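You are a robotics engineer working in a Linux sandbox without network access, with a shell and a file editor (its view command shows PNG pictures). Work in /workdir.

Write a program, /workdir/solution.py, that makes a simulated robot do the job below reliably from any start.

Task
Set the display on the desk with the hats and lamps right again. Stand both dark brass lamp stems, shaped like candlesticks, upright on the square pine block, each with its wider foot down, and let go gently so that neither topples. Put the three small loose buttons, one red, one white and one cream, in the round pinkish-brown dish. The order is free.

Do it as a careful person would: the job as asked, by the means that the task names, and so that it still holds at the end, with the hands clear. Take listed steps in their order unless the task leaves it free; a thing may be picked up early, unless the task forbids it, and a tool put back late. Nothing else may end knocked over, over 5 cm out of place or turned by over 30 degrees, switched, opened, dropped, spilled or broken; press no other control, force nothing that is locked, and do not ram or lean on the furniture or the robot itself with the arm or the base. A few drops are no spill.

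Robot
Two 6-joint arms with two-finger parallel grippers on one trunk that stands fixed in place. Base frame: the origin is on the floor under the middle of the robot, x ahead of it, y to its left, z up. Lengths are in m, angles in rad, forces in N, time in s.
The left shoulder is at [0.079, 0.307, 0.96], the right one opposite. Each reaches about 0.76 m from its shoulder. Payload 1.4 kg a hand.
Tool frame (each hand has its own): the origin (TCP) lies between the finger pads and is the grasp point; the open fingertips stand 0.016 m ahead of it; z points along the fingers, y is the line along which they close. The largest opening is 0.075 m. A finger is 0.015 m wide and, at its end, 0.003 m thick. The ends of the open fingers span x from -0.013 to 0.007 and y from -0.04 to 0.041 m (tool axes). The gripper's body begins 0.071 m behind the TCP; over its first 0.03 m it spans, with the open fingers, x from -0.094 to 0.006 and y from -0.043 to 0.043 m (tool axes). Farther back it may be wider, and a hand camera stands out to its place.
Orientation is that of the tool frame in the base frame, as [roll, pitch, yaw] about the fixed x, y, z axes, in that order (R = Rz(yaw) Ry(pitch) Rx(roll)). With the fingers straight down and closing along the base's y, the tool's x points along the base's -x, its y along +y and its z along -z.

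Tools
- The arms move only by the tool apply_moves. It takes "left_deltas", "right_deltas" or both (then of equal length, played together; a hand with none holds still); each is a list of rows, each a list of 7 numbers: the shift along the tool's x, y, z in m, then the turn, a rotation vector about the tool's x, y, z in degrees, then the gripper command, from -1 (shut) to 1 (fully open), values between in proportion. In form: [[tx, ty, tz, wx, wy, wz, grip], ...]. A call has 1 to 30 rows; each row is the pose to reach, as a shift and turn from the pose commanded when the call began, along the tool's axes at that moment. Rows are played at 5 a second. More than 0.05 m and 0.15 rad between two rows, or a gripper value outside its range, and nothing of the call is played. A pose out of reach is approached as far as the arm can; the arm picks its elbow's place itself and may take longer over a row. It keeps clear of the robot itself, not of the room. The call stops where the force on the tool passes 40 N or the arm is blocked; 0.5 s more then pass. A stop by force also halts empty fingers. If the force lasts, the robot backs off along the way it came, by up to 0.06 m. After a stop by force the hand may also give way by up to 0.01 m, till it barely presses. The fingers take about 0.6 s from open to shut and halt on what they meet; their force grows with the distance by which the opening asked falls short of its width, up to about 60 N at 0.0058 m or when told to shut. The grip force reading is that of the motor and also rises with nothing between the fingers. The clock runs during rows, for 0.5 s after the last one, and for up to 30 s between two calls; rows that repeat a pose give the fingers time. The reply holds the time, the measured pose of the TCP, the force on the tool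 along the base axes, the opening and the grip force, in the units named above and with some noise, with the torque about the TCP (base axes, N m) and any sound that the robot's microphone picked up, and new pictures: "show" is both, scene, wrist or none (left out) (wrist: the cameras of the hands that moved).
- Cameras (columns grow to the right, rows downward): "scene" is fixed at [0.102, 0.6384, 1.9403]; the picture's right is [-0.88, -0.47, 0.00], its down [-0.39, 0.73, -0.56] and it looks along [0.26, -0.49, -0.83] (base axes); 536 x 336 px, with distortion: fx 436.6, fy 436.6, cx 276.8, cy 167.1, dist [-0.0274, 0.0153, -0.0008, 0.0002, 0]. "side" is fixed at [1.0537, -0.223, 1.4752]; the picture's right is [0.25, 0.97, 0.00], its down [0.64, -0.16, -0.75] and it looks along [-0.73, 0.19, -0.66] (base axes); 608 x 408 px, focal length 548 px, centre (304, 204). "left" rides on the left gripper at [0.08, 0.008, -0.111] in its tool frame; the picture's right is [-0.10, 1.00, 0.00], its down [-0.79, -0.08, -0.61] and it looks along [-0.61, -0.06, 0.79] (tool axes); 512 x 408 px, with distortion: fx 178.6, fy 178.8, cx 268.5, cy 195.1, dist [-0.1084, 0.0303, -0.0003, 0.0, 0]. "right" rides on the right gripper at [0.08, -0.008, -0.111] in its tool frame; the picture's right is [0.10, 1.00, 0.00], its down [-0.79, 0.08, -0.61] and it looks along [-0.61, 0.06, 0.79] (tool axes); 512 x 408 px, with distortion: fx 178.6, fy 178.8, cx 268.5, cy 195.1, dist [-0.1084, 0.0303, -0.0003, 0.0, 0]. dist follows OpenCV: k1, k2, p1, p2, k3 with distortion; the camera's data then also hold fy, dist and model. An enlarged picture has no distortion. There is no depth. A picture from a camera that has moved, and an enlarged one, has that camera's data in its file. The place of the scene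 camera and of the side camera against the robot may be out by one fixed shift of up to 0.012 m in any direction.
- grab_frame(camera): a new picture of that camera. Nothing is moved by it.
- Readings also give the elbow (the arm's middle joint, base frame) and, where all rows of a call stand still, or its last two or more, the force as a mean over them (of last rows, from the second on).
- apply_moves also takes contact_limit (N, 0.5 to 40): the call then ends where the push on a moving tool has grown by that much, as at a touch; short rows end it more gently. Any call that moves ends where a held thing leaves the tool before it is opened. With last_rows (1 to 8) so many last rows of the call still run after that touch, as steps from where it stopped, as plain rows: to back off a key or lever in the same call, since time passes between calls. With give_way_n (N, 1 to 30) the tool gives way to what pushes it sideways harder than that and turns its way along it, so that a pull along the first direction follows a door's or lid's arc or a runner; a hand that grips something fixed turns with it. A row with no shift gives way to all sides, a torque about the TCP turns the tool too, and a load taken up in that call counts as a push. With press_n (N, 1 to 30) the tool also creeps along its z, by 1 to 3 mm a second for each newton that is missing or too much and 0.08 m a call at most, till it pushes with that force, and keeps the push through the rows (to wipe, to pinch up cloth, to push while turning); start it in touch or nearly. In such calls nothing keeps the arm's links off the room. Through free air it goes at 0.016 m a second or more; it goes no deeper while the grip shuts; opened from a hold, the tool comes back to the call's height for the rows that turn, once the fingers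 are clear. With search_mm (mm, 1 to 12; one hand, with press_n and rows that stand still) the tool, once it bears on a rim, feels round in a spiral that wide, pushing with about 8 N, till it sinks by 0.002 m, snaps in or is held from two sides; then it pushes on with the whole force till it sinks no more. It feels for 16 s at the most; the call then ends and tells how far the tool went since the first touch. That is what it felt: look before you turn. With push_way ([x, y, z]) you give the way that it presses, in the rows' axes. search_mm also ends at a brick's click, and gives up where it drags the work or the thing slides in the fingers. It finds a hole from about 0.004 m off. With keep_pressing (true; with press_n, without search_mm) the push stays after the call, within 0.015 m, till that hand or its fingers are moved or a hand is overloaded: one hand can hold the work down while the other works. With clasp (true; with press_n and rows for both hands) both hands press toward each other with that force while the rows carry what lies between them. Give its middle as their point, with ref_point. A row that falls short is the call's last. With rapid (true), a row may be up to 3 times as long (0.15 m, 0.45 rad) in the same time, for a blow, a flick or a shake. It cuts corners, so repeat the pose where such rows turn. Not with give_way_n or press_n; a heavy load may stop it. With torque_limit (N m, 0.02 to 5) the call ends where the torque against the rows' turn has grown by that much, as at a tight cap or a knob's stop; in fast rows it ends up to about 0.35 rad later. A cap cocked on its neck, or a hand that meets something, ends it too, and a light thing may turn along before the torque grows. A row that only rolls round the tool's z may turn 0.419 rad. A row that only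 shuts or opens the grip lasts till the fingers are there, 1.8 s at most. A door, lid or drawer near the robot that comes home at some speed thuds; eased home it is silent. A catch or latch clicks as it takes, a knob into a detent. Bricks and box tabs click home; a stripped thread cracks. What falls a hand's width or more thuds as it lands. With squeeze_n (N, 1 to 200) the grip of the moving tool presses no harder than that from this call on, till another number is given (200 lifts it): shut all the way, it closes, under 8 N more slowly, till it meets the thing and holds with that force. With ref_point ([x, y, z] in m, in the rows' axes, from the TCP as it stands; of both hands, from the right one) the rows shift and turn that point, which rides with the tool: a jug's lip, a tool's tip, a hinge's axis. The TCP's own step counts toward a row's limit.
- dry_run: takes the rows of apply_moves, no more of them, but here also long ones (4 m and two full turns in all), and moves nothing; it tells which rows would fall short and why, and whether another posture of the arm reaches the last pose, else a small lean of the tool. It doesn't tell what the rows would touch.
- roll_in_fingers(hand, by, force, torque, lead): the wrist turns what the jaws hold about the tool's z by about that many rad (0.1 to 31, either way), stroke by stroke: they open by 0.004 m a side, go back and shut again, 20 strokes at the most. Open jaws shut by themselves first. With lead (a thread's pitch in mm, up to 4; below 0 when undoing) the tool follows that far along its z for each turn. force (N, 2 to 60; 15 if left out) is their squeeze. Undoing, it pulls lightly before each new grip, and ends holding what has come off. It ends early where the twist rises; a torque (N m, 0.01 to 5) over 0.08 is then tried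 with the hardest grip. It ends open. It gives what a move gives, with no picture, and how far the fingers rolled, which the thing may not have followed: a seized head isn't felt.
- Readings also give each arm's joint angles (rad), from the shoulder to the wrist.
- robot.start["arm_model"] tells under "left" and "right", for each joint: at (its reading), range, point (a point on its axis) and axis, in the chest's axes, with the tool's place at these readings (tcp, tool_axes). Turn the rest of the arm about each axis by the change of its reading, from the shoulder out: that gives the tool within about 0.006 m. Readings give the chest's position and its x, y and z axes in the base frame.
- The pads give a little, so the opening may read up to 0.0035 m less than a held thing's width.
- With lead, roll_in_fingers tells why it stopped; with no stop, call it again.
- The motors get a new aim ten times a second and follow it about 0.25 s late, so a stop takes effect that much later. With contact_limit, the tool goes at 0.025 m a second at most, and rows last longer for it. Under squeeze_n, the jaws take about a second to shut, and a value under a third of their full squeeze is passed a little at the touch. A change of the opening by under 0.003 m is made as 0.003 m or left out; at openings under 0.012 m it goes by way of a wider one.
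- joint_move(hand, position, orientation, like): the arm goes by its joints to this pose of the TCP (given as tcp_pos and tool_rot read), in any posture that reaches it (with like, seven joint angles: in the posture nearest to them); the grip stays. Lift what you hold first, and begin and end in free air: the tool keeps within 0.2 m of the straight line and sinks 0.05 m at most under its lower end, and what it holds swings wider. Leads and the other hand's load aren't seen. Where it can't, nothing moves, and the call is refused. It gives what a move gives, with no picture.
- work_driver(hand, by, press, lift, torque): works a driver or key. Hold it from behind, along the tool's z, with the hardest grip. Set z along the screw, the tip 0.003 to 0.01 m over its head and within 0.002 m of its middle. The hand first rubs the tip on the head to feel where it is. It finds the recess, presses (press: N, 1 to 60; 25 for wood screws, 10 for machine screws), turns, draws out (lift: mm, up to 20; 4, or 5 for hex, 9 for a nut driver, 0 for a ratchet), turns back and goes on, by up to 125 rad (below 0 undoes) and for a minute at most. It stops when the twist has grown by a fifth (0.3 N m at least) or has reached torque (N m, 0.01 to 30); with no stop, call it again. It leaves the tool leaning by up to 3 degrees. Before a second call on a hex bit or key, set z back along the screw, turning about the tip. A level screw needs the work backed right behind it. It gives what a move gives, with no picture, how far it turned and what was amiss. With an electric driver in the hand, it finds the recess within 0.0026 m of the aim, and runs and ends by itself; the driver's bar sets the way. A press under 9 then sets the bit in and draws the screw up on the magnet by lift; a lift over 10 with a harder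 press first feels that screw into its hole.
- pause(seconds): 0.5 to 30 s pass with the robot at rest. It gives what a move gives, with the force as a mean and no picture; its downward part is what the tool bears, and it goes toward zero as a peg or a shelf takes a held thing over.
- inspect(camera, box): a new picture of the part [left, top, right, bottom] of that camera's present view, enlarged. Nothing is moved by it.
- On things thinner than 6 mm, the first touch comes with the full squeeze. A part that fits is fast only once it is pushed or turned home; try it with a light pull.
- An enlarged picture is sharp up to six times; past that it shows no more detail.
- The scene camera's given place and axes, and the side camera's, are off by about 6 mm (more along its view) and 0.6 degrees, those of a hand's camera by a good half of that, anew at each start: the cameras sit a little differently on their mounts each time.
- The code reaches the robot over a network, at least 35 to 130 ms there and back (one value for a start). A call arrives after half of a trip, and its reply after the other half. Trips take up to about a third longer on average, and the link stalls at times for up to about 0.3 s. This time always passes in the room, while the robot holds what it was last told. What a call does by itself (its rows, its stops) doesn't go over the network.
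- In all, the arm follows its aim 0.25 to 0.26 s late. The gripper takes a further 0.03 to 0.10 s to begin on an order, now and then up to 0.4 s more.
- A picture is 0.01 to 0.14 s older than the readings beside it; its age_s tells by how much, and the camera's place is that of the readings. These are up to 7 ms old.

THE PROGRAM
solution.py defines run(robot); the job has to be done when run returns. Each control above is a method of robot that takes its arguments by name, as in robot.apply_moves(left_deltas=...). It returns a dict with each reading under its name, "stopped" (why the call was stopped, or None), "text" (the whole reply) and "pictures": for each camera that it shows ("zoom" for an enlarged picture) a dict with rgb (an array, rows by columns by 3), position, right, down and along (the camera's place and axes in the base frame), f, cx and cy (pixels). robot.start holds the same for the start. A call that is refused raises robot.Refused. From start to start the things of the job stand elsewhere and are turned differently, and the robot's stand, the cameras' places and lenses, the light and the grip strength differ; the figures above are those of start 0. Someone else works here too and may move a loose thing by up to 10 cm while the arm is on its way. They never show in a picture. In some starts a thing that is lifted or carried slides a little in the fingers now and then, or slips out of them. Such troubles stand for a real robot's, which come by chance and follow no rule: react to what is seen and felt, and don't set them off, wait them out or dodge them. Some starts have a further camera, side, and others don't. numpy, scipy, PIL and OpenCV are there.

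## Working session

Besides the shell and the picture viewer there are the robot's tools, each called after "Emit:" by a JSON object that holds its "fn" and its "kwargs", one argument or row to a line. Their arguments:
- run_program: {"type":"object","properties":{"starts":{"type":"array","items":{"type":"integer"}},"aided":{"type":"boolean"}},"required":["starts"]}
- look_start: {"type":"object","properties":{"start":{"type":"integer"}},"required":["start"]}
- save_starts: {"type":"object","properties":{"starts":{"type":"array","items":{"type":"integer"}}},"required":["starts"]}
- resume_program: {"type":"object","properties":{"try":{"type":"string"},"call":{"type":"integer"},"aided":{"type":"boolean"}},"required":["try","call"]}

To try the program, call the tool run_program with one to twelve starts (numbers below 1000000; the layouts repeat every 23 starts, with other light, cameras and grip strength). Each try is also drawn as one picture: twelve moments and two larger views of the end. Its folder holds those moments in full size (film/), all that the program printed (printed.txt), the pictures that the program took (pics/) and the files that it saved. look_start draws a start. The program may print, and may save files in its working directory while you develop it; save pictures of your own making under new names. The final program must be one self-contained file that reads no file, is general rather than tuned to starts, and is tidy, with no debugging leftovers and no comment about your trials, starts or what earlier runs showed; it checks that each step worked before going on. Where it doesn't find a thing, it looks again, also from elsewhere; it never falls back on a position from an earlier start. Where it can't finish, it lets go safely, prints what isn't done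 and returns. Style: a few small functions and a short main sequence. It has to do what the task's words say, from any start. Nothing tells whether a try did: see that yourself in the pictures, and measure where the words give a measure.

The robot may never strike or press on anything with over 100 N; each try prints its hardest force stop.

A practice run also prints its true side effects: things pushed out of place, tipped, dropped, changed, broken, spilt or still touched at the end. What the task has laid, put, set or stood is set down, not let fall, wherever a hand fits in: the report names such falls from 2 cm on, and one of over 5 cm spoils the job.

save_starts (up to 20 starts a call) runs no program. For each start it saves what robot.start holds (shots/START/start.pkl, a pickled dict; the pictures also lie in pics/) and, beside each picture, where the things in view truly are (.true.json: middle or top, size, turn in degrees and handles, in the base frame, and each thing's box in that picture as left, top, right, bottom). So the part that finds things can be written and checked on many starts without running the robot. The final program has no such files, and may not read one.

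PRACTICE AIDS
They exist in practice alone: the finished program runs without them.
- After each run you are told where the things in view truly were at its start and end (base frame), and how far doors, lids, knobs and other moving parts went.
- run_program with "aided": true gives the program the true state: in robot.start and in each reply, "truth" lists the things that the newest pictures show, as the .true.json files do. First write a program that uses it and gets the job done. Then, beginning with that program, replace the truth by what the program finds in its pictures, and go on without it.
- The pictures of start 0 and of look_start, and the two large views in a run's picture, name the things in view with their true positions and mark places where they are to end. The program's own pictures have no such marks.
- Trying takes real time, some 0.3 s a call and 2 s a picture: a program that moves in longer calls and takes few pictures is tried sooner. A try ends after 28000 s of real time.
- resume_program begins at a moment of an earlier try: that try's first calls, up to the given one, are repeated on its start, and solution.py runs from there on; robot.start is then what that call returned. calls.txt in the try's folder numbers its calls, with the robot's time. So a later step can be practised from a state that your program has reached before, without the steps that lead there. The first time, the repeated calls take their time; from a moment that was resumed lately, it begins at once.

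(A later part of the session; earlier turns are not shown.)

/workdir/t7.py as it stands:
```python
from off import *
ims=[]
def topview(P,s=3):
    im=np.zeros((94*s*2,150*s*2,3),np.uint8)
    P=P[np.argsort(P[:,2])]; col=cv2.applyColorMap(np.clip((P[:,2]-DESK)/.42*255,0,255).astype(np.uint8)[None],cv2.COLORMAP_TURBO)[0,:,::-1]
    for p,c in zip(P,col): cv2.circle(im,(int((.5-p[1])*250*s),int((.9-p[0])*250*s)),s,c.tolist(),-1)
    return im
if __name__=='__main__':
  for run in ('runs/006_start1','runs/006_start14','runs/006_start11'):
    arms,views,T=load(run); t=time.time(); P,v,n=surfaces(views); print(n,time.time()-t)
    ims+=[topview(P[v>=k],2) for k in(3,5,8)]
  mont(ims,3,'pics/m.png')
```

```bash
cd /workdir && cat src/c_see.py src/d_map.py
```

```text
# ---------------------------------------------------------------- finding things

def lathe(*profile):
    """The convex pieces of a round thing, from (height, radius) pairs."""
    angles = np.linspace(0, 2 * np.pi, 32, endpoint=False)
    rings = [np.column_stack([r * np.cos(angles), r * np.sin(angles), 0 * angles + z]) for z, r in profile]
    return [np.vstack(pair) for pair in zip(rings, rings[1:])]


SHAPES = {
    "button": lathe((0.0007, 0.0108), (0.0043, 0.0108)),
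    "dish": lathe((0.021, 0.0488), (0.022, 0.0495)),  # its rim
    "block": [np.array(list(itertools.product((-0.0645, 0.0645), (-0.0645, 0.0645), (0.001, 0.034))))],
    "stem": lathe((0, 0.0215), (0.006, 0.0215), (0.014, 0.009), (0.052, 0.0078), (0.071, 0.015),
                  (0.09, 0.008), (0.131, 0.0093), (0.14, 0.0168), (0.145, 0.001)),
}
BULGE = 0.071 * UP  # the middle of a stem


def tones(colours):
    """Brightness, redness and yellowness on a logarithmic scale."""
    return np.log(colours + 12) @ np.float32([[1 / 3, 3, 0], [1 / 3, -3, 2], [1 / 3, 0, -2]])


def outline(view, kind, frame):
    """Points on a thing's outline (its own frame) and their outward directions in the picture."""
    covered, points, normals = np.zeros_like(view.free), [], []
    for piece in SHAPES[kind]:
        flat = view.pixels(placed(frame, piece))
        order = cv2.convexHull(flat.astype(np.float32), returnPoints=False).ravel()
        cv2.fillConvexPoly(covered, (16 * flat[order]).astype(np.int32), 1, shift=4)
        order = np.append(order, order[0])
        sides = np.diff(flat[order], axis=0)
        run = np.append(0, np.cumsum(np.linalg.norm(sides, axis=1)))
        stops = np.arange(0, run[-1], np.clip(run[-1] / 100, 1.5, 8))
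        points.append(np.transpose([np.interp(stops, run, column) for column in piece[order].T]))
        normals.append(unit(sides @ [[0, -1], [1, 0]])[np.searchsorted(run[:-1], stops, "right") - 1])
    points, normals = np.vstack(points), np.vstack(normals)
    outside = view.pixels(placed(frame, points)) + 1.8 * normals
    seen = ndimage.map_coordinates(view.free & ~covered, outside.T[::-1], order=0) > 0
    return points[seen], normals[seen]


def edges(view, kind, frame, reach):
    """For each outline point: how far off (m) the nearest edge lies, its strength, and
    how the point moves toward it with a shift and turn of the thing."""
    points, normals = outline(view, kind, frame)
    if len(points) < 8:
        return np.zeros((0, 8))
    points = placed(frame, points)
    spots = view.pixels(points)
    slope = ((view.pixels(points[:, None] + 1e-4 * np.eye(3)) - spots[:, None]) * normals[:, None]).sum(2) * 1e4
    scale = np.linalg.norm(slope, axis=1, keepdims=True)
    steps = np.arange(-20, 21) * np.maximum(reach / 8, 0.5 / scale)
    across = (spots[:, None] + (steps * scale)[..., None] * normals[:, None]).astype(np.float32)
    profile = tones(cv2.remap(view.rgb.astype(np.float32), across, None, cv2.INTER_LINEAR, None, cv2.BORDER_REPLICATE))
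    change = np.linalg.norm(ndimage.gaussian_filter(profile, (1, 1, 0), order=(0, 1, 0)), axis=2)
    change *= cv2.remap(view.free, across, None, cv2.INTER_NEAREST)
    peaks = change * (change == ndimage.maximum_filter1d(change, 3))
    merit = peaks ** 2 / (peaks ** 2 + 0.04 ** 2) * np.exp(-0.5 * (steps / np.maximum(reach, 1 / scale)) ** 2)
    offsets = np.take_along_axis(steps, (merit * np.sqrt(peaks)).argmax(axis=1)[:, None], 1)
    return np.column_stack([offsets, merit.max(axis=1), slope / scale, np.cross(points - frame[:3, 3], slope / scale)])


def fitted(views, kind, frame, slack=(0.01, 0.01, 0.004, 0, 0, 0), reach=0.005):
    """The pose near frame in which the thing's outline lies on edges, and the share that does."""
    slack = np.array(slack)
    for width in np.geomspace(reach, 0.001, 6):
        rows = np.vstack(per_view := [edges(view, kind, frame, width) for view in views])
        if len(rows) < 20 or np.mean([len(part) > 0 for part in per_view]) < 0.25:
            return frame, 0.0
        offsets, merit, slopes, change = rows[:, 0], rows[:, 1], rows[:, 2:] * slack, np.zeros(6)
        for _ in range(4):
            weighted = slopes.T * merit * 30 / len(rows) / (width ** 2 + 4 * (offsets - slopes @ change) ** 2)
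            change = np.linalg.solve(weighted @ slopes + np.eye(6), weighted @ offsets)
        shift, turn = np.split(change * slack, 2)
        frame = pose(frame[:3, 3] + shift, pose(turn=turn)[:3, :3] @ frame[:3, :3])
    return frame, merit.mean()


def edge_field(image, floor):
    """Edges as complex numbers: their size saturates at 1, their angle is twice the edge's."""
    along_x, along_y = np.gradient(np.atleast_3d(cv2.GaussianBlur(image, (0, 0), 0.7)), axis=(0, 1))
    field = ((along_x + 1j * along_y) ** 2).sum(axis=2)
    return field / (np.abs(field) + floor ** 2)


def level_grid(height, step):
    x, y = np.meshgrid(np.arange(0.24, 0.86, step), np.arange(-0.62, 0.46, step), indexing="ij")
    return np.stack([x, y, np.full_like(x, height)], axis=-1)


def guesses(views, kind, rests, count):
    """The poses, of those given at x = y = 0, whose outline from above best matches the edges."""
    corners = placed(rests[0], np.vstack(SHAPES[kind]))
    widths = np.hypot(*corners.T[:2])
    grid = level_grid(corners[widths > widths.max() - 1e-4, 2].max(), 0.002)
    field, seen_by = 0, 0.1 * len(views)
    for view in views:
        colours, seen = view.colours(grid)
        seen &= unit(view.camera[:3, 3] - grid)[..., 2] > 0.35
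        field, seen_by = field + seen * edge_field(tones(colours), 0.06), seen_by + seen
    scores = []
    for rest in rests:
        shape = np.zeros((111, 111), np.float32)
        for piece in SHAPES[kind]:
            cells = (placed(rest, piece)[:, 1::-1] / 0.002 + 55) * 16
            cv2.fillConvexPoly(shape, cv2.convexHull(cells.astype(np.int32)), 1, shift=4)
        pattern = edge_field(shape, 1).conj()[::-1, ::-1]
        scores.append(fftconvolve(field / seen_by, pattern / np.abs(pattern).sum(), "same").real)
    best, turn = np.max(scores, axis=0), np.argmax(scores, axis=0)
    peaks = sorted(zip(*np.nonzero(best == ndimage.maximum_filter(best, 11))), key=lambda cell: -best[cell])
    return [pose(grid[cell] * [1, 1, 0]) @ rests[turn[cell]] for cell in peaks[:count]]


def tint(views, kind, frame, scale):
    """The median tones on a thing (scale under 1) or round it (over 1)."""
    points = np.vstack([scale * piece + (1 - scale) * piece.mean(axis=0) for piece in SHAPES[kind]])
    colours = [seen[0][seen[1]] for seen in (view.colours(placed(frame, points)[None]) for view in views)]
    return np.median(tones(np.vstack([*colours, np.zeros(3)])), axis=0)


def likeness(views, kind, frame):
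    """How well the colours at a place suit a thing of this kind, from 0 to 1."""
    bright, red, yellow = tint(views, kind, frame, 0.6)
    if kind == "button" and bright > 4.1 and red < 0.75:
        return min(1, 0.7 + 0.65 * (tint(views, kind, frame, 1.45)[1] - red))
    return {"button": red > 1.6, "stem": yellow > 0.2, "dish": bright > 3.5 and red > 0.15, "block": True}[kind]


@dataclass(eq=False)
class Thing:
    kind: str
    frame: np.ndarray
    merit: float = 0.0  # the share of its outline that lies on edges in the pictures
    seen: bool = True

    @property
    def points(self):
        return placed(self.frame, SKINS[self.kind])


SKINS = {kind: skin(pieces) for kind, pieces in SHAPES.items()}
SKINS["dish"] = SKINS["dish"][np.hypot(*SKINS["dish"].T[:2]) > 0.047]
COUNTS = {"block": 1, "dish": 1, "stem": 2, "button": 3}


def find(views, kind, height=DESK, lying=False):
    """The things of a kind that rest at about this height, the surest first."""
    rests, slants, sway = [np.eye(4)], [np.eye(4)], (0, 0, 0)
    if kind == "block":
        rests, sway = spins(3)[:30], (0, 0, 0.05)
    if lying:
        rests, sway = spins(5) @ pose([-0.07, 0, 0.0215], [0, 1.607, 0]), (0.1, 0.1, 0.1)
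        slants = [pose(BULGE, [0, end + slant, 0]) @ pose(-BULGE) for end in (0, np.pi) for slant in (-0.25, 0, 0.25)]
    frames = guesses(views, kind, pose(height * UP) @ rests, 5 if lying else 5 * COUNTS[kind] + 2)
    return confirmed(views, kind, [frame @ slant for frame in frames for slant in slants], sway)


def confirmed(views, kind, frames, sway=(0, 0, 0)):
    """The things of a kind that the pictures show near these poses, the surest first."""
    fits = [fitted(views, kind, frame, (0.01, 0.01, 0.01, *sway)) for frame in frames]
    found = [Thing(kind, frame, merit * likeness(views, kind, frame)) for frame, merit in fits]
    return surest([thing for thing in found if thing.merit > (0.555 if kind == "stem" else 0.48)])


def surest(things):
    """The things by falling merit, without those that lie where a surer one does."""
    kept = []
    for thing in sorted(things, key=lambda thing: -thing.merit):
        if all(np.linalg.norm((thing.points - other.points).mean(axis=0)) > 0.018 for other in kept):
            kept.append(thing)
    return kept


def level(arms, views, things):
    """Lift and tilt the arms' common frame so that these things stand at the desk's height."""
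    feet = np.array([thing.frame[:3, 3] for thing in things])
    middle = feet.mean(axis=0)
    moments = (feet - middle).T @ (feet - middle)
    slope = np.linalg.solve(moments[:2, :2] + 0.005 * np.eye(2), moments[:2, 2])
    for arm in arms:
        arm.base = pose([*middle[:2], DESK], [-slope[1], slope[0], 0]) @ pose(-middle) @ arm.base
    for view in views:
        view.locate()


def depth_maps(views):
    """A camera pose and a depth picture (0 where unknown) for each good stereo pair."""
    matcher = cv2.StereoSGBM_create(0, 160, 5, 300, 2400, disp12MaxDiff=1, uniquenessRatio=8,
                                    speckleWindowSize=100, speckleRange=2, mode=cv2.STEREO_SGBM_MODE_HH)
    columns, rows = np.meshgrid(np.arange(620), np.arange(400))
    rays = np.dstack([columns, rows, np.ones(rows.shape)]) @ np.linalg.inv(STEREO_LENS).T
    for pair in itertools.permutations(views, 2):
        origin, base = pair[0].camera[:3, 3], gap(pair[0].camera, pair[1].camera)[0]
        down = np.cross(unit([0.55, -0.1, DESK + 0.1] - origin), unit(base))
        if 0.04 < np.linalg.norm(base) < 0.18 and np.linalg.norm(down) > 0.7:
            axes = unit(np.array([base, down, np.cross(base, down)]))
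            (one, seen), (other, also) = (view.colours(view.camera[:3, 3] + rays @ axes) for view in pair)
            shift = matcher.compute(*(np.sqrt(255 * image).astype(np.uint8) for image in (one, other))) / 16
            seen &= (shift > 1) & np.take_along_axis(also, (columns - 1 - shift).astype(int).clip(0), 1)
            yield pose(origin, axes.T), np.float32(seen * STEREO_LENS[0, 0] * np.linalg.norm(base) / shift.clip(1))


STEREO_LENS = np.array([[200, 0, 360], [0, 200, 200], [0, 0, 1]])


def fixtures(views, things, cell=0.006):
    """Points, apart from these things, that many depth pictures find filled and few see through."""
    grid = np.stack(np.mgrid[0.2:0.86:cell, -0.62:0.46:cell, DESK + 0.02:1.22:cell], axis=-1)
    flat, filled, free = np.float32(grid.reshape(len(grid), -1, 3)), 0, 0
    for camera, depths in depth_maps(views):
        local = cv2.transform(flat, STEREO_LENS @ np.linalg.inv(camera)[:3])
        seen = cv2.remap(depths, local[..., :2] / local[..., 2:].clip(1e-3), None, cv2.INTER_NEAREST)
        beyond = np.where(seen > 0, seen - local[..., 2], -1)
        filled, free = filled + (np.abs(beyond + 0.012) < 0.012), free + (beyond > 0)
    share = ndimage.gaussian_filter((filled / (filled + free + 4)).reshape(grid.shape[:3]), 0.7)
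    solid = share > 0.35
    for thing in things:
        solid[solid] = KDTree(thing.points).query(grid[solid], distance_upper_bound=0.02)[0] > 0.018
    lumps = ndimage.label(solid)[0]
    return grid[solid & (np.bincount(lumps.ravel())[lumps] > 150)]
```

```bash
cd /workdir && cat src/e_plan.py
```

```text
# ---------------------------------------------------------------- the desk and ways over it

# Where the right hand looks from (the left one mirrored): x, y, z, heading, tilt, roll.
LOOKOUTS = [(0.33, -0.22, 1.04, 0, 15, 0), (0.40, -0.20, 1.03, -10, 15, 0), (0.42, -0.12, 1.00, -40, 12, 0),
            (0.36, -0.12, 1.12, 20, 30, 0), (0.42, -0.03, 0.98, 10, 15, 0), (0.40, 0.04, 1.03, -10, 38, 0),
            (0.42, -0.02, 0.99, 35, 70, 0), (0.33, -0.08, 0.99, 70, 25, 0), (0.42, -0.15, 1.02, -5, 55, -30),
            (0.30, -0.15, 1.02, 20, 20, 30)]
# Trial shifts for the three stops of a way: none at first, then of mixed sizes, mostly up and back.
BENDS = (np.random.default_rng(0).normal([-0.2, 0, 0.4], 0.6, (300, 3, 3)).T * (np.arange(300) % 12) ** 2 / 1200).T
RISES = {"block": [0], "dish": [0], "stem": [0, 0.015, 0.035], "button": [0, 0.015, 0.035]}
OPENINGS = {"stem": 0.068, "button": 0.038}
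STRIDES = {"stem": 0.04, "button": 0.015}
HOSTS = {"stem": "block", "button": "dish"}


class Desk:
    """What is known of the desk: the things of the job, and all else as obstacles."""

    def __init__(self, robot):
        self.arms = [Arm(robot, side) for side in ("right", "left")]
        self.things, self.fixtures = [], np.zeros((0, 3))
        self.dished = 0  # how many buttons have been let go in the dish
        self.grips_tried = []
        self.blanks = []  # where a thing seemed to be but could not be got at

    def all(self, kind):
        return [thing for thing in self.things if thing.kind == kind]

    def other(self, arm):
        return self.arms[arm is self.arms[0]]

    def host(self, kind):
        for host in self.all(HOSTS[kind]):
            return host
        raise Setback(f"the {HOSTS[kind]} is not to be seen")

    def is_home(self, thing):
        for host in self.all(HOSTS[thing.kind]):
            local = np.linalg.inv(host.frame) @ thing.frame
            if thing.kind == "button":
                return np.linalg.norm(local[:2, 3]) < 0.035 and local[2, 3] < 0.02
            return (np.abs(local[:3, 3] - 0.035 * UP) < [0.042, 0.042, 0.01]).all() and local[2, 2] > 0.985
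        return False

    def at_home(self, kind):
        """How many are in place. Stems have to be seen there; buttons may hide each other in the dish."""
        if kind == "stem":
            return sum(stem.seen and self.is_home(stem) for stem in self.all(kind))
        plain = [self.is_home(button) for button in self.all(kind) if button.merit > 0.67]
        return min(max(plain.count(True), self.dished), COUNTS[kind] - plain.count(False))

    def height(self, thing):
        """How far the thing is above the desk or the block."""
        lowest = min(thing.frame[:3, 3], *thing.points, key=lambda point: point[2])
        on_block = any(np.abs(placed(np.linalg.inv(block.frame), lowest)[:2]).max() < 0.067
                       for block in self.all("block") if thing.kind != "block")
        return lowest[2] - DESK - 0.035 * on_block

    def park(self, arm):
        with contextlib.suppress(Setback):
            self.travel(arm, arm.posture(arm.rest)[0])

    def survey(self, lookouts, attempt):
        """Pictures of the desk from many sides, from other places at each attempt."""
        views, aside = [], pose([0.025 * np.sin(2 * attempt), 0.04 * np.sin(attempt), 0])
        for arm in self.arms:
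            self.park(arm)
            views.append(arm.look())
        for arm, mirror in zip(self.arms, (1, -1)):
            for number, (x, y, z, heading, tilt, roll) in enumerate(lookouts):
                lookout = aside @ hand_pose([x, mirror * y, z], mirror * heading, tilt, mirror * roll)
                choices = np.array([lookout, offset(lookout, up=0.04)])
                for clear in choices[self.room(arm, arm.solve(choices, arm.rest)[0], self.obstacles(arm)) > 0.035][:1]:
                    with contextlib.suppress(Setback):
                        self.travel(arm, clear)
                    views.append(arm.look())
                    if number % 3 == 1:
                        views.append(arm.look(placed(arm.tool, [[0.13, -0.13, 0.2], [-0.16, 0.13, 0.2]])))
            self.park(arm)
        return views

    def explore(self):
        """Calibrate the arms, find the things and map what stands round them."""
        for attempt in range(3):
            views, self.things = self.survey(LOOKOUTS, -attempt), []
            calibrate(self.arms, views)
            for kinds in (["block"], ["block", "stem", "button"]):
                if found := [thing for kind in kinds for thing in find(views, kind)[:COUNTS[kind]]]:
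                    level(self.arms, views, found)
            self.take_stock(views)
            if len(self.things) == sum(COUNTS.values()):
                break
        self.fixtures = fixtures(views, self.things)

    def likelihood(self, thing):
        """Under 1 for a find that rests on neither desk nor block, or where one was sought in vain."""
        vain = sum(distance(thing.frame, blank) < 0.015 for blank in self.blanks)
        return 0.8 ** (abs(self.height(thing)) > 0.008) * 0.85 ** vain

    def take_stock(self, views):
        """Note where the things are now. One that is hidden is taken to be where it was last seen."""
        for kind, count in COUNTS.items():
            unmoved = confirmed(views, kind, [old.frame for old in self.all(kind)])
            found = unmoved + [thing for lying in {False, kind == "stem"} for rise in RISES[kind]
                               for thing in find(views, kind, DESK + rise, lying)]
            for thing in found:
                thing.merit *= self.likelihood(thing) * (1.1 if thing in unmoved else 1)
            hidden = [Thing(kind, old.frame, 0.4, seen=False) for old in self.all(kind)
                      if all(distance(old.frame, new.frame) > 0.015 for new in found)]
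            found = surest(found + hidden)[:count]
            self.things = [thing for thing in self.things if thing.kind != kind] + found
            for view, thing in itertools.product(views, found if kind == "stem" else []):
                view.hide(thing.points)

    def obstacles(self, arm, spared=(), parked=False):
        """All that an arm has to keep clear of, with the other arm as it is or as it will be when parked."""
        other = self.other(arm)
        joints = other.rest if parked else other.joints
        middles = np.vstack([*other.links(joints), placed(other.posture(joints)[0], other.body()[::10])])
        return KDTree(np.vstack([self.fixtures, *(middles + 0.05 * way for way in (*np.eye(3), *-np.eye(3))),
                                 *(thing.points for thing in self.things if thing not in spared)]))

    def room(self, arm, joints, obstacles, opening=None, close=False):
        """For each posture, the least distance from the arm and its load to an obstacle.
        In close work, and with a button, it counts the more the nearer a part is to the fingertips."""
        body = arm.body(opening)
        points = placed(arm.posture(joints)[0], body)
        gain = 2 if close else 0.7 * (arm.load is not None and arm.load.kind == "button")
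        free = obstacles.query(points, distance_upper_bound=0.05)[0]
        free *= 1 + gain * np.exp(-np.linalg.norm(body - [0, 0, 0.016], axis=1) / 0.04)
        above = points[..., 2] - DESK + (np.where(body[:, 2] < -0.04, 0.005, 1) if close else -0.005)
        forearm = obstacles.query(arm.links(joints))[0].min(axis=(0, 2)) - 0.042
        return np.min([free.min(axis=1), above.min(axis=1), forearm], axis=0).clip(0, 0.05)

    def travel(self, arm, target):
        """Bring the hand to a pose, on a way that is bent till it clears everything and keeps a load low."""
        goal = arm.aim(target)
        if np.abs(goal - arm.joints).max() < 0.05:
            return
        obstacles, ends = self.obstacles(arm), np.array([arm.joints, goal])
        at_ends, tools = 0.85 * self.room(arm, ends, obstacles), arm.posture(ends)[0]
        stops, least, direct = np.linspace(*ends, 7)[1::2], np.inf, len(arm.path([goal]))
        for bend in BENDS:
            trial = arm.solve(np.array([*map(pose, bend)]) @ arm.posture(stops)[0], stops)[0]
            along = arm.posture(path := arm.path([*trial, goal]))[0]
            needed = (at_ends + 0.15 * distance(along[:, None], tools)).min(axis=1).clip(0, 0.03)
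            risks = (needed - self.room(arm, path, obstacles)).clip(0) / (needed + 0.003)
            rises = (along[:, 2, 3] - tools[:, 2, 3].max() - 0.01).clip(0) * bool(arm.load)
            cost = risks @ risks + 2 * risks.max() ** 2 + 100 * rises @ rises + 0.003 * (len(path) - direct)
            if cost < least:
                stops, least, worst = trial, cost, risks.max()
            if cost < 0.02:
                break
        if worst > 0.5:
            raise Setback("there is no clear way")
        arm.follow(arm.path([*stops, goal]))

    def withdraw(self, arm):
        """Lift the hand and, unless it holds a stem, draw it back, as far as there is room."""
        steps = [(0.022, 0), (0.022, 0.03), (0.022, 0.08), (0.05, 0.08)]
        if arm.load:
            steps = [(0.035, 0), (0.055, 0)] if arm.load.kind == "stem" else steps[:2]
        stops, reached = arm.solve(np.array([offset(arm.tool, *step) for step in steps]), arm.joints)
        clear = np.minimum.accumulate(reached & (self.room(arm, stops, self.obstacles(arm)) > 0.003))
        arm.follow(arm.path(stops[:max(1, clear.sum())], pace=0.012))

    def rate(self, arm, targets, kind, *spared):
        """How well the arm can get at, back off from and rise from each pose: 1 at best."""
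        obstacles, joints, rating = self.obstacles(arm, spared, parked=True), arm.rest, np.ones(len(targets))
        for step in STRIDES[kind] * np.array([(0, 0), (1, 0), (0, 1), (0, 2), (1, 2)]):
            joints, reached = arm.solve(offset(targets, *step), joints)
            rating = np.minimum(rating * reached, 1.6 * (joints[:, ELBOW] - STRETCHED))  # a stretched arm is unsteady
            if rating.any():
                room = self.room(arm, joints[rating > 0], obstacles, OPENINGS[kind], close=True)
                rating[rating > 0] = np.minimum(rating[rating > 0], 1 - np.exp((0.002 - room) / 0.012)).clip(0)
        return rating
```

```bash
cd /workdir && cat src/f_job.py; cat dev.py; cat drop.py
```

```text
# ---------------------------------------------------------------- the job

ATTEMPTS = 14
SEATS = {"stem": 0.035, "button": 0.004}
SNUG = {"stem": 0.068, "button": 0.031}
FINGERTIPS = list(itertools.product((-0.0055, 0.0035), (-0.017, 0.017), [0.016]))
SQUEEZES = {"stem": 40, "button": 15}
LEAST_MERITS = {"block": 0.65, "dish": 0.6, "stem": 0.58, "button": 0.72}
WIDTHS = {"stem": (0.014, 0.042), "button": (0.0012, 0.025)}


def holds(thing):
    """Poses of the hand on a thing, each to be spun round its axis, and how much each is liked."""
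    if thing.kind == "button":
        return [(pose(turn=[lean, 0, 0]) @ hand_pose([0, 0, 0], 0, tilt) @ pose([0.002 - tilt / 8000, 0, -0.016]),
                 1 - (tilt / 90) ** 2 * (1 + 20 * abs(lean)))
                for lean in (0, -0.04, 0.04, -0.08, 0.08) for tilt in (0, 10, -10, 20, -20, 30, -30, -35, 37, -38)]
    if thing.frame[2, 2] > 0.9:
        return [(hand_pose([0, 0, 0.14], 0, tilt) @ pose([0.045, 0, 0.04]), 1 - abs(tilt - 50) / 150)
                for tilt in (20, 35, 50, 60, 70)]
    return [(hand_pose(BULGE, 0, tilt) @ pose([0, 0, -0.003]), 1) for tilt in (75, 85, -50, -65, -78)]


def spots(desk, kind):
    """Poses, relative to its host, in which a thing may be let go, and how much each is liked."""
    if kind == "stem":
        frames = np.vstack(spins(90)[:, None] @ pose([0.026, 0.026, SEATS[kind] + 0.006]) @ spins(10))
        ahead = (desk.host(kind).frame @ frames)[:, 0, 3]
        return frames, 1 + 2 * (ahead - ahead.max())
    tips = [pose([0, 0, 0.007 * abs(tip)], [0, tip, 0]) for tip in (-1.3, -1, -0.7, -0.35, 0, 0.35)]
    third = spins(120)[sum(map(desk.is_home, desk.all(kind)))]
    frames = np.vstack(third @ pose([0.012, 0, SEATS[kind] + 0.006]) @ spins(10)[:, None] @ tips)
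    return frames, frames[:, 2, 2] ** 0.5


def comfort(arm, targets):
    """Near 1 where the arm reaches straight ahead and the fingers close level and across it."""
    ahead, closing = arm.outward(targets), targets[:, :3, 1]
    return 0.6 + 0.3 * ahead[:, 0] + 0.1 * np.cross(ahead, closing)[:, 2] - 1.5 * np.abs(closing[:, 2])


def best_put(desk, arm, load):
    """The rating of the best spot in which to let go of a load, and that spot."""
    frames, liking = spots(desk, load.kind)
    targets = desk.host(load.kind).frame @ frames @ np.linalg.inv(load.frame)
    rating = desk.rate(arm, targets, load.kind, *desk.all("block" if load.kind == "stem" else "button"))
    rating *= liking * comfort(arm, targets)
    return rating.max(), frames[rating.argmax()]


def best_take(desk, thing):
    """The arm and hold that are best for taking a thing and for putting it in its place.
    The thing's frame is spun to suit the hold."""
    options, frames = [], thing.frame @ spins(3)
    for (hold, liking), arm in itertools.product(holds(thing), desk.arms):
        if any(option[0] > liking for option in options):
            continue
        targets = frames @ hold
        rating = desk.rate(arm, targets, thing.kind, thing) * liking * comfort(arm, targets)
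        for tried in desk.grips_tried:
            rating[(distance(targets, tried) < 0.02) & (np.linalg.norm(gap(targets, tried)[1], axis=1) < 0.4)] *= 0.8
        if thing.kind == "stem" and rating.any():
            rating *= best_put(desk, arm, Thing("stem", np.linalg.inv(hold)))[0]
        options.append((rating.max(), arm, hold, frames[rating.argmax()]))
    rating, arm, hold, thing.frame = max(options, key=lambda option: option[0])
    if rating < 0.02:
        raise Setback(f"there is no room to take the {thing.kind}")
    return arm, hold


def best_fit(view, thing, shifts, slack):
    return max((fitted([view], thing.kind, pose(shift) @ thing.frame, slack) for shift in shifts),
               key=lambda fit: fit[1])


def sight(arm, thing):
    """Look at a thing closely and note where it is."""
    view = arm.look(thing.points)
    if arm.load:
        view.hide(placed(arm.tool, arm.load.points))
    slack = np.array([0.004, 0.004, 0.003 * (thing.kind != "button"), 0, 0, 0])  # too small to tell its distance
    shifts = np.unique(1.25 * slack[:3] * list(itertools.product((-1, 0, 1), repeat=3)), axis=0)
    frame, thing.merit = best_fit(view, thing, shifts, slack)
    if thing.merit < LEAST_MERITS[thing.kind]:
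        raise Setback(f"the {thing.kind} is not seen where it was")
    thing.frame = frame


def feels_load(arm):
    least, most = WIDTHS[arm.load.kind]
    return least < arm.width < most


def check_load(arm):
    """Feel that the load is held, and see whether a stem has slid down, or slid and swung."""
    thing = arm.carried()
    if not feels_load(arm):
        raise Setback(f"the {thing.kind} is not in the fingers")
    if thing.kind == "button":
        return
    view, slides = arm.look(thing.points - 0.02 * UP), np.outer(range(7), -0.008 * UP)
    frame, merit = best_fit(view, thing, slides[:5], (0.0015, 0.0015, 0.002, 0, 0, 0))
    if swung := merit < 0.52:
        slides = np.vstack([slides, slides - 0.015 * arm.tool[:3, 2]])
        frame, merit = best_fit(view, thing, slides, (0.004, 0.004, 0.004, 0.04, 0.04, 0))
    if merit > 0.5 and thing.frame[2, 3] - frame[2, 3] > 0.005:
        arm.load.frame = np.linalg.inv(arm.tool) @ frame
    if swung:
        raise Setback("the stem has shifted in the fingers")


def touch_down(arm, rows, slant=0):
    """Sink to a light touch. A slant of 1 makes up for the wrist's swing when it is relieved of a stem."""
    way = -unit(arm.tool[2, :3] * [1 + slant, 1, 1])
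    arm.play(np.zeros((rows, 6)), press_n=2, push_way=way.tolist())


def straddle(arm, button, hold):
    """Stand the fingertips on the desk right beside a button. The touch pushes the soft arm outward."""
    lead = 0.005 * UP - 0.0015 * arm.outward(button.frame)
    for _ in range(4):
        arm.reach(pose(lead) @ button.frame @ hold)
        touch_down(arm, rows=4)
        arm.opening = SNUG["button"]
        touch_down(arm, rows=4)
        between = (arm.tool @ np.linalg.inv(hold))[:3, 3]
        lead += [0.6, 0.6, 0] * (button.frame[:3, 3] - between)
        button.frame = pose((placed(arm.tool, FINGERTIPS)[:, 2].min() - button.frame[2, 3]) * UP) @ button.frame
        sight(arm, button)
        if (np.abs((button.frame[:3, 3] - between) @ button.frame[:3, :2]) < [0.0035, 0.005]).all():
            return
        arm.opening = OPENINGS["button"]
        arm.follow(arm.path([arm.aim(offset(arm.tool, 0.022, back)) for back in (0, 0.025)]))
    raise Setback("the fingers do not come to stand beside the button")


def take(desk, thing):
    """Pick a thing up; returns the arm that holds it."""
    desk.blanks.append(thing.frame)
    (arm, hold), stride = best_take(desk, thing), STRIDES[thing.kind]
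    desk.park(desk.other(arm))
    arm.grip(OPENINGS[thing.kind])
    desk.grips_tried.append(thing.frame @ hold)
    desk.travel(arm, offset(thing.frame @ hold, stride, 2 * stride))
    sight(arm, thing)
    desk.blanks.pop()
    if thing.kind == "button":
        straddle(arm, thing, hold)
    else:
        arm.reach(offset(thing.frame @ hold, back=0.025), 0.003)
        sight(arm, thing)
        arm.reach(thing.frame @ hold)
    desk.things.remove(thing)
    arm.load, arm.origin = Thing(thing.kind, np.linalg.inv(hold)), thing.frame
    arm.grip(0, squeeze_n=SQUEEZES[thing.kind])
    desk.withdraw(arm)
    return arm


def put(desk, arm):
    """Carry what the arm holds to its place, set it down and back off."""
    kind, host = arm.load.kind, desk.host(arm.load.kind)
    check_load(arm)
    rating, spot = best_put(desk, arm, arm.load)
    if rating < 0.02:
        raise Setback(f"there is no room to put the {kind} down")
    desk.travel(arm, offset(host.frame @ spot @ np.linalg.inv(arm.load.frame), STRIDES[kind]))
    sight(arm, host)
    check_load(arm)
    arm.reach(host.frame @ spot @ np.linalg.inv(arm.load.frame), 0.003)
    if kind == "stem":
        touch_down(arm, rows=6, slant=1)
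    sight(arm, host)
    check_load(arm)
    if not desk.is_home(thing := arm.carried()):
        raise Setback(f"the {kind} did not come down in its place")
    thing.frame = pose([*thing.frame[:2, 3], host.frame[2, 3] + SEATS[kind]])
    desk.dished = desk.at_home("button") + (kind == "button")
    desk.things.append(thing)
    release(desk, arm)
    sight(arm, thing)


def release(desk, arm):
    """Open the fingers slowly and draw them back."""
    load, arm.load = arm.load, None
    arm.grip(SNUG[load.kind], rows=6)
    desk.withdraw(arm)


def put_back(desk, arm):
    """Set a load down without delivering it: where it is if that is low, else where it came from."""
    with contextlib.suppress(Setback):
        check_load(arm)
    with contextlib.suppress(Setback):
        if feels_load(arm) and desk.height(arm.carried()) > 0.015:
            above = offset(arm.origin @ np.linalg.inv(arm.load.frame), STRIDES[arm.load.kind])
            desk.travel(arm, above)
            arm.reach(above, 0.005)
    with contextlib.suppress(Setback):
        if feels_load(arm) and desk.height(arm.carried()) > 0.004:
            touch_down(arm, rows=25)
    release(desk, arm)


def recover(desk):
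    """After a setback, empty the hands and bring them into free air."""
    for arm in desk.arms:
        with contextlib.suppress(Setback):
            if arm.load:
                put_back(desk, arm)
            elif desk.room(arm, arm.joints[None], desk.obstacles(arm)) < 0.025:
                desk.withdraw(arm)


def strays(desk, kind):
    """The things of a kind that are seen out of place, those nearest their place first."""
    found = [thing for thing in desk.all(kind) if thing.seen and not desk.is_home(thing) and desk.all(HOSTS[kind])]
    return sorted(found[:COUNTS[kind] - desk.at_home(kind)],
                  key=lambda thing: distance(thing.frame, desk.host(kind).frame))


def undone(desk):
    return [f"{desk.at_home(kind)} of {COUNTS[kind]} {kind}s are in place at the {host}"
            for kind, host in HOSTS.items() if desk.at_home(kind) < COUNTS[kind]]


def run(robot):
    desk = Desk(robot)
    desk.explore()
    for attempt in range(ATTEMPTS):
        todo = strays(desk, "stem") + strays(desk, "button")
        try:
            for thing in todo[::-1] if attempt % 4 == 3 else todo:
                put(desk, take(desk, thing))
        except Setback as setback:
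            print(f"Looking again: {setback}")
            recover(desk)
        desk.take_stock(desk.survey(LOOKOUTS[attempt % 2::2], attempt))
        if not undone(desk):
            return
    print("Not done: only", " and ".join(undone(desk)))


# ================= development wrapper
import pickle, sys, time, traceback
np.set_printoptions(precision=1, suppress=True, linewidth=220)
_log = open('log.txt', 'w'); _calls = []; _desk = []; _snaps = []
def note(*a): print(*a, file=_log, flush=True)
def _ht(T):
    y=T[:3,1];h=np.arctan2(-y[0],y[1]);f=np.array([np.cos(h),np.sin(h),0])
    return f"h{np.degrees(h):.0f} t{np.degrees(np.arctan2(T[:3,2]@f,-T[2,2])):.1f} l{np.degrees(y[2]):.1f}"
class Rec:
    def __init__(s, r): s.r = r; s.start = r.start; s.Refused = r.Refused
    def __getattr__(s, name):
        def call(**k):
            rep = getattr(s.r, name)(**k); _calls.append((name, k, rep))
            st = [f.name for f in traceback.extract_stack()[:-1] if f.name not in ('play','follow','w','run','<module>','_run_code')][-2:]
            if name == 'dry_run' or 'survey' in [f.name for f in traceback.extract_stack()] and not rep['stopped']: return rep
            side = k.get('camera') or k.get('hand') or ('left' if 'left_deltas' in k else 'right')
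            arm = [a for a in _desk[0].arms if a.side == side][0]
            if name == 'apply_moves':
                T = arm.posture(np.array(rep[side + '_joint angles']))[0]
                note(len(_calls), f"{rep['clock']:.0f}s", '/'.join(st), side[0], len(k[side + '_deltas']), T[:3, 3] * 1000, _ht(T), f"w{rep[side+'_grip_width']*1000:.1f} g{rep[side+'_grip_force']:.0f}", np.round(rep[side + '_contact_force']).astype(int), rep['stopped'] or '')
            elif rep.get('truth'):
                c = [t for t in rep['truth'] if 'stem' in t['name'] or 'button' in t['name']]
                if c:
                    t = min(c, key=lambda t: np.linalg.norm(t['centre'] - arm.tool[:3, 3])); note(len(_calls), '     true', t['name'][-10:], np.array(t['centre']) * 1000, 'tilt', t['tilt'])
            return rep
        return call
def _wrap(name, show, owner=None):
    f = getattr(owner, name) if owner else globals()[name]
    def w(*a, **k):
        t = time.time(); out = f(*a, **k); msg = show(a, out)
        if msg is not None: note('  ', name, msg, f'({time.time()-t:.0f}s)')
        return out
    setattr(owner, name, w) if owner else globals().__setitem__(name, w)
def _snap(d):
    _snaps.append(dict(n=len(_calls), loads=[a.load and (a.load.kind, a.load.frame) for a in d.arms], fixtures=d.fixtures, things=[(t.kind, t.frame) for t in d.things], arms=[(a.errors, a.base) for a in d.arms]))
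_wrap('__init__', lambda a, o: _desk.append(a[0]), Desk)
_wrap('calibrate', lambda a, o: o)
_wrap('take_stock', lambda a, o: _snap(a[0]) or f'{len(a[1])}v ' + '; '.join(f"{t.kind} {t.frame[:3,3]*1000} up{t.frame[2,2]:.2f} m{t.merit:.2f}" for t in a[0].things), Desk)
_wrap('best_take', lambda a, o: _snap(a[0]) or f"{a[1].kind} {o[0].side} {(a[1].frame@o[1])[:3,3]*1000} {_ht(a[1].frame@o[1])} rate {a[0].rate(o[0], (a[1].frame@o[1])[None], a[1].kind, a[1])[0]:.2f}")
_wrap('best_fit', lambda a, o: f"{sys._getframe(2).f_code.co_name} {a[1].kind} shift {(o[0]-a[1].frame)[:3,3]*1000} m{o[1]:.2f}")
_wrap('straddle', lambda a, o: f"{(np.linalg.inv(a[0].tool@np.linalg.inv(a[2]))@a[1].frame)[:3,3]*1000}")
_wrap('best_put', lambda a, o: (_snap(a[0]) or f'{o[0]:.2f}') if a[1].load else None)
_wrap('reach', lambda a, o: f"miss {gap(a[1],a[0].tool)[0]*1000} {np.degrees(gap(a[1],a[0].tool)[1])}", Arm)
_run = run
_print = print
def print(*a, **k):
    _print(*a, **k)
    if not k: note('PRINT', *a)
def run(robot):
    t = time.time()
    try: _run(Rec(robot))
    except Exception: print(traceback.format_exc()[-700:])
    _snap(_desk[0]); note('real', time.time() - t)
    pickle.dump((robot.start, _calls, _snaps), open('log.pkl', 'wb'))

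# dev only: let go of one stem over the block's edge, to practise the recovery
_follow = Arm.follow; _state = dict(seen=0, done=False)
def _dropping(self, path, **k):
    names = [f.name for f in traceback.extract_stack()]
    if not _state['done'] and self.load and self.load.kind == 'stem' and names[-3:-1] == ['put', 'travel']:
        rng = np.random.default_rng(int(1e4 * self.robot.start['left_tcp_pos'][0])); which, out = rng.integers(2), rng.uniform(0.068, 0.08)
        _state['seen'] += 1
        if _state['seen'] > which:
            _state['done'] = True
            fine = np.vstack([np.linspace(a, b, 10, endpoint=False) for a, b in zip(path, path[1:])])
            feet = (np.linalg.inv(_desk[0].host('stem').frame) @ self.posture(fine)[0] @ self.load.frame)[:, :2, 3]
            i = np.argmax(np.abs(feet).max(1) < out)
            _follow(self, np.vstack([path[:i // 10 + 1], fine[i]]))
            with contextlib.suppress(Setback): self.reach(self.posture(fine[i])[0], 0.003)
            self.grip(0.06)
            raise Setback('DEV DROP')
    return _follow(self, path, **k)
Arm.follow = _dropping
```

```bash
cd /workdir && cat ctx.sh; cat rp.py; cat pics.py ov.py; cat mkresume.py; ls runs | tail -12; sh ctx.sh 016_start67 8 4 | cut -c1-230
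```

```text
# usage: ctx.sh run [before] : the lines before each setback
grep -v "reach miss" $1/log.txt | grep -B${2:-3} "PRINT" | grep -v "^--" | sed 's/up1.00 //g; s/; the commanded pose.*//; s/  */ /g' | cut -c1-290 | awk '!(/no room/ && s[$0]++>0)' | head -${3:-40}
"""replay helpers for runs with log.pkl=(start,calls,snaps)"""
from off import *
from t7 import topview
from t11 import ht
class Run:
    def __init__(s,run):
        s.name=run; s.start,s.calls,s.snaps=pickle.load(open(run+'/log.pkl','rb')); s.desk=Desk(s); s.at(10**6)
    def at(s,n):
        d=s.desk; sn=([x for x in s.snaps if x['n']<=n] or s.snaps[:1])[-1]
        d.fixtures=s.snaps[-1]['fixtures']; d.things=[Thing(*t) for t in sn['things']]
        rep=([c[2] for c in s.calls[:n] if c[0]=='apply_moves'] or [s.start])[-1]
        for a,(e,b) in zip(d.arms,sn['arms']): a.set_errors(e); a.base=b; a.reply=dict(rep)
        for a,l in zip(d.arms,sn.get('loads',[None,None])): a.load=l and Thing(*l)
        return d
    def view(s,n):
        name,k,rep=s.calls[n-1]; d=s.at(n)
        return View([a for a in d.arms if a.side==k['camera']][0],list(rep['pictures'].values())[0])
    def pics(s,a=0,b=10**6): return [n for n,c in enumerate(s.calls,1) if c[0] in('inspect','grab_frame') and a<n<=b]
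    def truth(s,n): return s.calls[n-1][2].get('truth')
def stocks(r):
    """(call number, views) of each stock-taking, with the desk as before it"""
    L=open(r.name+'/log.txt').read().split('\n'); kinds=[l.split()[0] for l in L if l.split()[:1] in (['take_stock'],['best_take'],['best_put'])]
    return [r.snaps[i]['n'] for i,k in enumerate(kinds) if k=='take_stock']
def stock_views(r,n):
    P=r.pics(0,n); first=max(a for a,b in zip(P,P[1:]) if r.calls[a-1][0]==r.calls[b-1][0]=='grab_frame' and (r.calls[a-1][1]['camera'],r.calls[b-1][1]['camera'])==('right','left') and any(r.calls[c-1][1]['camera']=='right' for c in P if c>b))
    views=[]
    for k in r.pics(first-1,n):
        d=r.at(n); rep=([c[2] for c in r.calls[:k] if c[0]=='apply_moves'] or [r.start])[-1]
        for x in d.arms: x.reply=dict(rep)
        views.append(View(d.arms[r.calls[k-1][1]['camera']=='left'],list(r.calls[k-1][2]['pictures'].values())[0]))
    return views
import sys,pickle,numpy as np,cv2
from mont import mont
start,calls,snaps=pickle.load(open(sys.argv[1]+'/log.pkl','rb')); ims=[]
for n in map(int,sys.argv[2:]):
    for p in calls[n-1][2]['pictures'].values():
        im=cv2.resize(p['rgb'][::-1,::-1],(480,382),interpolation=cv2.INTER_AREA); cv2.putText(im,str(n),(5,20),0,.7,(0,255,0),2); ims.append(im)
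mont(ims,3,'pics/m.png')
"""overlay of what the program knew on its pictures: ov.py RUN call..."""
from rp import *
r=Run(sys.argv[1]); ims=[]
for n in map(int,sys.argv[2:]):
    v=r.view(n); im=(np.sqrt(v.rgb*255.)).astype(np.uint8); arm=v.arm
    for t in r.desk.things+([Thing(arm.load.kind,arm.tool@arm.load.frame)] if arm.load else []):
        for p in v.pixels(placed(t.frame,outline(v,t.kind,t.frame)[0])): cv2.circle(im,tuple(p.astype(int)),0,(0,255,0),1)
    im[cv2.Canny(v.free*255,50,100)>0]=(255,0,0)
    im=cv2.resize(im[::-1,::-1],(480,382),interpolation=cv2.INTER_AREA); cv2.putText(im,str(n),(5,20),0,.7,(0,255,0),2); ims.append(im)
mont(ims,3,'pics/m.png')
import sys,pickle,base64,zlib,os
s=pickle.load(open(f'runs/{sys.argv[1]}/log.pkl','rb'))[0]
keep={k:s[k] for k in ('arm_model','chest position','chest axes')}; keep['pictures']={k:{**s['pictures'][k],'rgb':0*s['pictures'][k]['rgb']} for k in('left','right')}
open('cache/res.py','w').write(open('resume.py').read()+f"_FIRST={base64.b64encode(zlib.compress(pickle.dumps(keep)))!r}\n"); os.system('sh build.sh cache/res.py')
015_start108
015_start109
015_start110
015_start111
016_start46
016_start48
016_start49
016_start52
016_start58
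016_start59
016_start66
016_start67grep: 016_start67/log.txt: No such file or directory
```

```bash
cd /workdir && sh ctx.sh runs/016_start67 9 70 | cut -c1-250; cat runs/016_start67/printed.txt | head -20; ls runs/016_start67
```

```text
55 118s reach/_dropping l 2 [570.4 164. 859.9] h-15 t50.0 l0.0 w68.0 g0 [-5 2 2] 
56 true brass stem [595. 151. 832.] tilt 0
 best_fit sight stem shift [ 0.8 0.2 -1.6] m0.82 (1s)
57 120s reach/_dropping l 3 [584.4 159.8 850. ] h-15 t50.1 l0.4 w68.0 g0 [-4 1 0] 
58 120s reach/_dropping l 2 [590.3 158.2 845.1] h-15 t50.3 l0.3 w68.0 g0 [-4 2 0] 
59 122s reach/_dropping l 2 [591.4 158.5 845.9] h-15 t50.6 l0.1 w68.0 g0 [-2 1 1] 
60 122s reach/_dropping l 2 [590.4 158.8 842.6] h-15 t50.1 l0.1 w68.0 g0 [-3 1 1] 
61 125s take/grip l 3 [590.5 158.4 842.8] h-15 t50.1 l-0.1 w33.5 g35 [-1 1 2] 
62 127s withdraw/_dropping l 6 [588.7 158.6 885. ] h-15 t49.0 l-0.1 w25.9 g35 [-1 0 1] stopped in row 6 (left hand): the held thing left the tool
PRINT Looking again: stopped in row 6 (left hand): the held thing left the tool
102 228s take/grip l 3 [569.7 160.7 843.5] h-15 t50.3 l0.0 w33.5 g35 [-3 0 1] 
103 230s withdraw/_dropping l 6 [560.6 163.6 872. ] h-15 t46.5 l0.0 w33.5 g35 [ 0 0 -5] 
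104 true brass stem [563. 156. 859.] tilt 4
 best_fit check_load stem shift [-1.3 0.3 -1. ] m0.78 (0s)
 best_put 0.95 (1s)
105 248s travel/_dropping l 10 [573. 111.2 921.9] h-22 t49.5 l0.3 w33.5 g35 [ 3 -1 -1] 
106 249s reach/_dropping l 2 [572.7 111.2 918. ] h-22 t49.4 l0.2 w33.5 g35 [1 0 0] 
107 250s reach/_dropping l 2 [571.6 110.4 909.7] h-22 t48.9 l0.0 w33.5 g35 [-4 3 -1] 
108 251s _dropping/grip l 3 [574.4 109.7 912. ] h-22 t49.8 l0.0 w60.5 g1 [-2 2 -1] 
PRINT Looking again: DEV DROP
149 354s take/grip l 3 [623. 195.2 787.6] h-123 t16.0 l23.7 w35.0 g36 [5 0 3] 
150 356s withdraw/_dropping l 6 [610.1 196.3 813.1] h-122 t17.2 l20.2 w35.0 g36 [-2 1 -4] 
151 true brass stem [617. 185. 802.] tilt 94
 best_fit check_load stem shift [-1.5 -1.9 -0.8] m0.88 (0s)
 best_put 0.67 (1s)
152 366s travel/_dropping l 27 [514.8 117.6 874.6] h-33 t37.1 l-39.5 w35.0 g36 [-3 2 -2] 
153 372s travel/_dropping l 27 [475.8 54.3 911. ] h85 t-77.3 l0.6 w35.0 g35 [-3 0 -1] 
154 true brass stem [479. 35. 913.] tilt 1
 best_fit sight block shift [-5. -5. -3.8] m0.00 (0s)
PRINT Looking again: the block is not seen where it was
 best_fit sight dish shift [ 0.2 -2.1 -0.5] m0.89 (0s)
236 595s reach/_dropping r 3 [ 477.8 -119.6 791.1] h20 t30.3 l-0.3 w19.5 g16 [2 3 1] 
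237 596s reach/_dropping r 2 [ 476.4 -121. 784.2] h20 t29.9 l-0.2 w19.5 g16 [0 1 2] 
238 true ite button [ 480. -124. 772.] tilt 1
 best_fit sight dish shift [ 0.9 0. -0.1] m0.88 (0s)
239 599s release/grip r 8 [ 476.8 -122.1 782.7] h20 t29.9 l-0.0 w29.5 g0 [-1 0 1] 
240 602s withdraw/_dropping r 14 [ 438.6 -138.7 892.8] h20 t28.5 l-0.1 w29.5 g0 [ 2 0 -2] 
241 true brass stem [ 417. -245. 832.] tilt 0
 best_fit sight button shift [-0.3 -0.2 0. ] m0.72 (0s)
PRINT Looking again: the button is not seen where it was
 best_fit sight stem shift [-0.5 1. 0.8] m0.77 (1s)
279 699s reach/_dropping l 3 [623.7 190. 792.9] h-123 t16.5 l23.0 w67.8 g0 [-1 0 2] 
280 700s reach/_dropping l 2 [624.3 187.6 787. ] h-123 t16.5 l22.8 w67.8 g0 [-6 2 1] 
281 702s take/grip l 3 [626.9 188.1 784.4] h-123 t16.4 l23.4 w35.5 g36 [4 1 2] 
282 704s withdraw/_dropping l 7 [613.4 189.1 808.9] h-122 t17.7 l19.8 w35.6 g36 [-1 0 -4] 
283 true brass stem [620. 180. 800.] tilt 94
 best_fit check_load stem shift [-1.6 -0. 0.8] m0.86 (0s)
 best_put 0.67 (0s)
284 722s travel/_dropping l 28 [558.3 195. 887.5] h-90 t32.4 l3.8 w13.4 g0 [ 6 -1 0] stopped in row 10 (left hand): the held thing left the tool
PRINT Looking again: stopped in row 10 (left hand): the held thing left the tool
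 take_stock 15v block [509.6 58.2 761. ] m0.81; dish [ 491.2 -126.5 759.9] m0.79; stem [546.8 63.1 794.6] m0.76; button [ 476.5 -119.7 764.7] m0.79; button [ 478.5 -141.4 762. ] m0.76; button [ 496.1 -130.8 764.7] m0.74 (30s)
 take_stock 16v block [510.3 59.4 760.1] m0.82; dish [ 489.9 -126.7 760.2] m0.77; stem [548.8 65. 793.2] m0.78; button [ 478.1 -141. 762.3] m0.86; button [ 478.8 -119. 762.7] m0.83; button [ 498. -130.4 762.8] m0.81 (32s)
 take_stock 16v block [510.5 58.8 760.5] m0.76; dish [ 491.7 -126.9 759.7] m0.78; stem [547.8 64.4 794.6] m0.76; button [ 477.6 -141.2 763.6] m0.76; button [ 477. -118.9 765. ] m0.76; button [ 497.7 -130.5 763.8] m0.69 (33s)
 take_stock 16v block [511.2 58.8 759.4] m0.82; dish [ 490.6 -126.5 759.9] m0.74; stem [549.1 64.7 793.6] m0.76; button [ 478.6 -141.8 761.8] m0.81; button [ 498.4 -131.2 762.4] m0.81; button [ 478.4 -119.6 763.1] m0.80 (29s)
 take_stock 16v block [509.6 59. 761.1] m0.80; dish [ 490.8 -126.3 760.1] m0.77; stem [548.1 64.2 794.8] m0.78; button [ 477. -119. 764.7] m0.77; button [ 477.7 -140.4 762.9] m0.72; button [ 497.6 -130.9 763.5] m0.71 (40s)
 take_stock 16v block [510.5 59.1 759.9] m0.80; dish [ 491.3 -126.4 759.8] m0.74; stem [548.4 64.9 793.1] m0.75; button [ 477.7 -119.8 763.8] m0.84; button [ 497.6 -131. 763.1] m0.80; button [ 478.6 -140.9 761.4] m0.80 (29s)
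 take_stock 15v block [510.6 58.7 760.2] m0.80; dish [ 491.1 -126.6 759.8] m0.79; stem [547.6 64.1 794.2] m0.75; button [ 477. -119.4 764.5] m0.79; button [ 478.1 -141. 762.6] m0.77; button [ 496.8 -130.6 764. ] m0.75 (30s)
 take_stock 16v block [510.4 58.9 759.7] m0.81; dish [ 491.3 -127.8 758.8] m0.79; stem [548.3 64.9 792.8] m0.77; button [ 478.7 -141.3 761.4] m0.85; button [ 478.6 -119.3 762.6] m0.82; button [ 498. -130.6 762.5] m0.81 (31s)
 take_stock 16v block [509.8 58.5 760.9] m0.77; dish [ 491.8 -126.7 759.6] m0.76; stem [547.7 64.5 795.2] m0.75; button [ 476.7 -118.8 765.2] m0.75; button [ 477.6 -141. 763.2] m0.73; button [ 497.2 -131. 763.8] m0.70 (32s)
PRINT Not done: only 1 of 2 stems are in place at the block
Looking again: stopped in row 6 (left hand): the held thing left the tool; the commanded pose is now the measured one
Looking again: DEV DROP
Looking again: the block is not seen where it was
Looking again: the button is not seen where it was
Looking again: stopped in row 10 (left hand): the held thing left the tool; the commanded pose is now the measured one
Not done: only 1 of 2 stems are in place at the block
calls.txt
film
film.png
log.pkl
log.txt
pics
printed.txt
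solution.py
```

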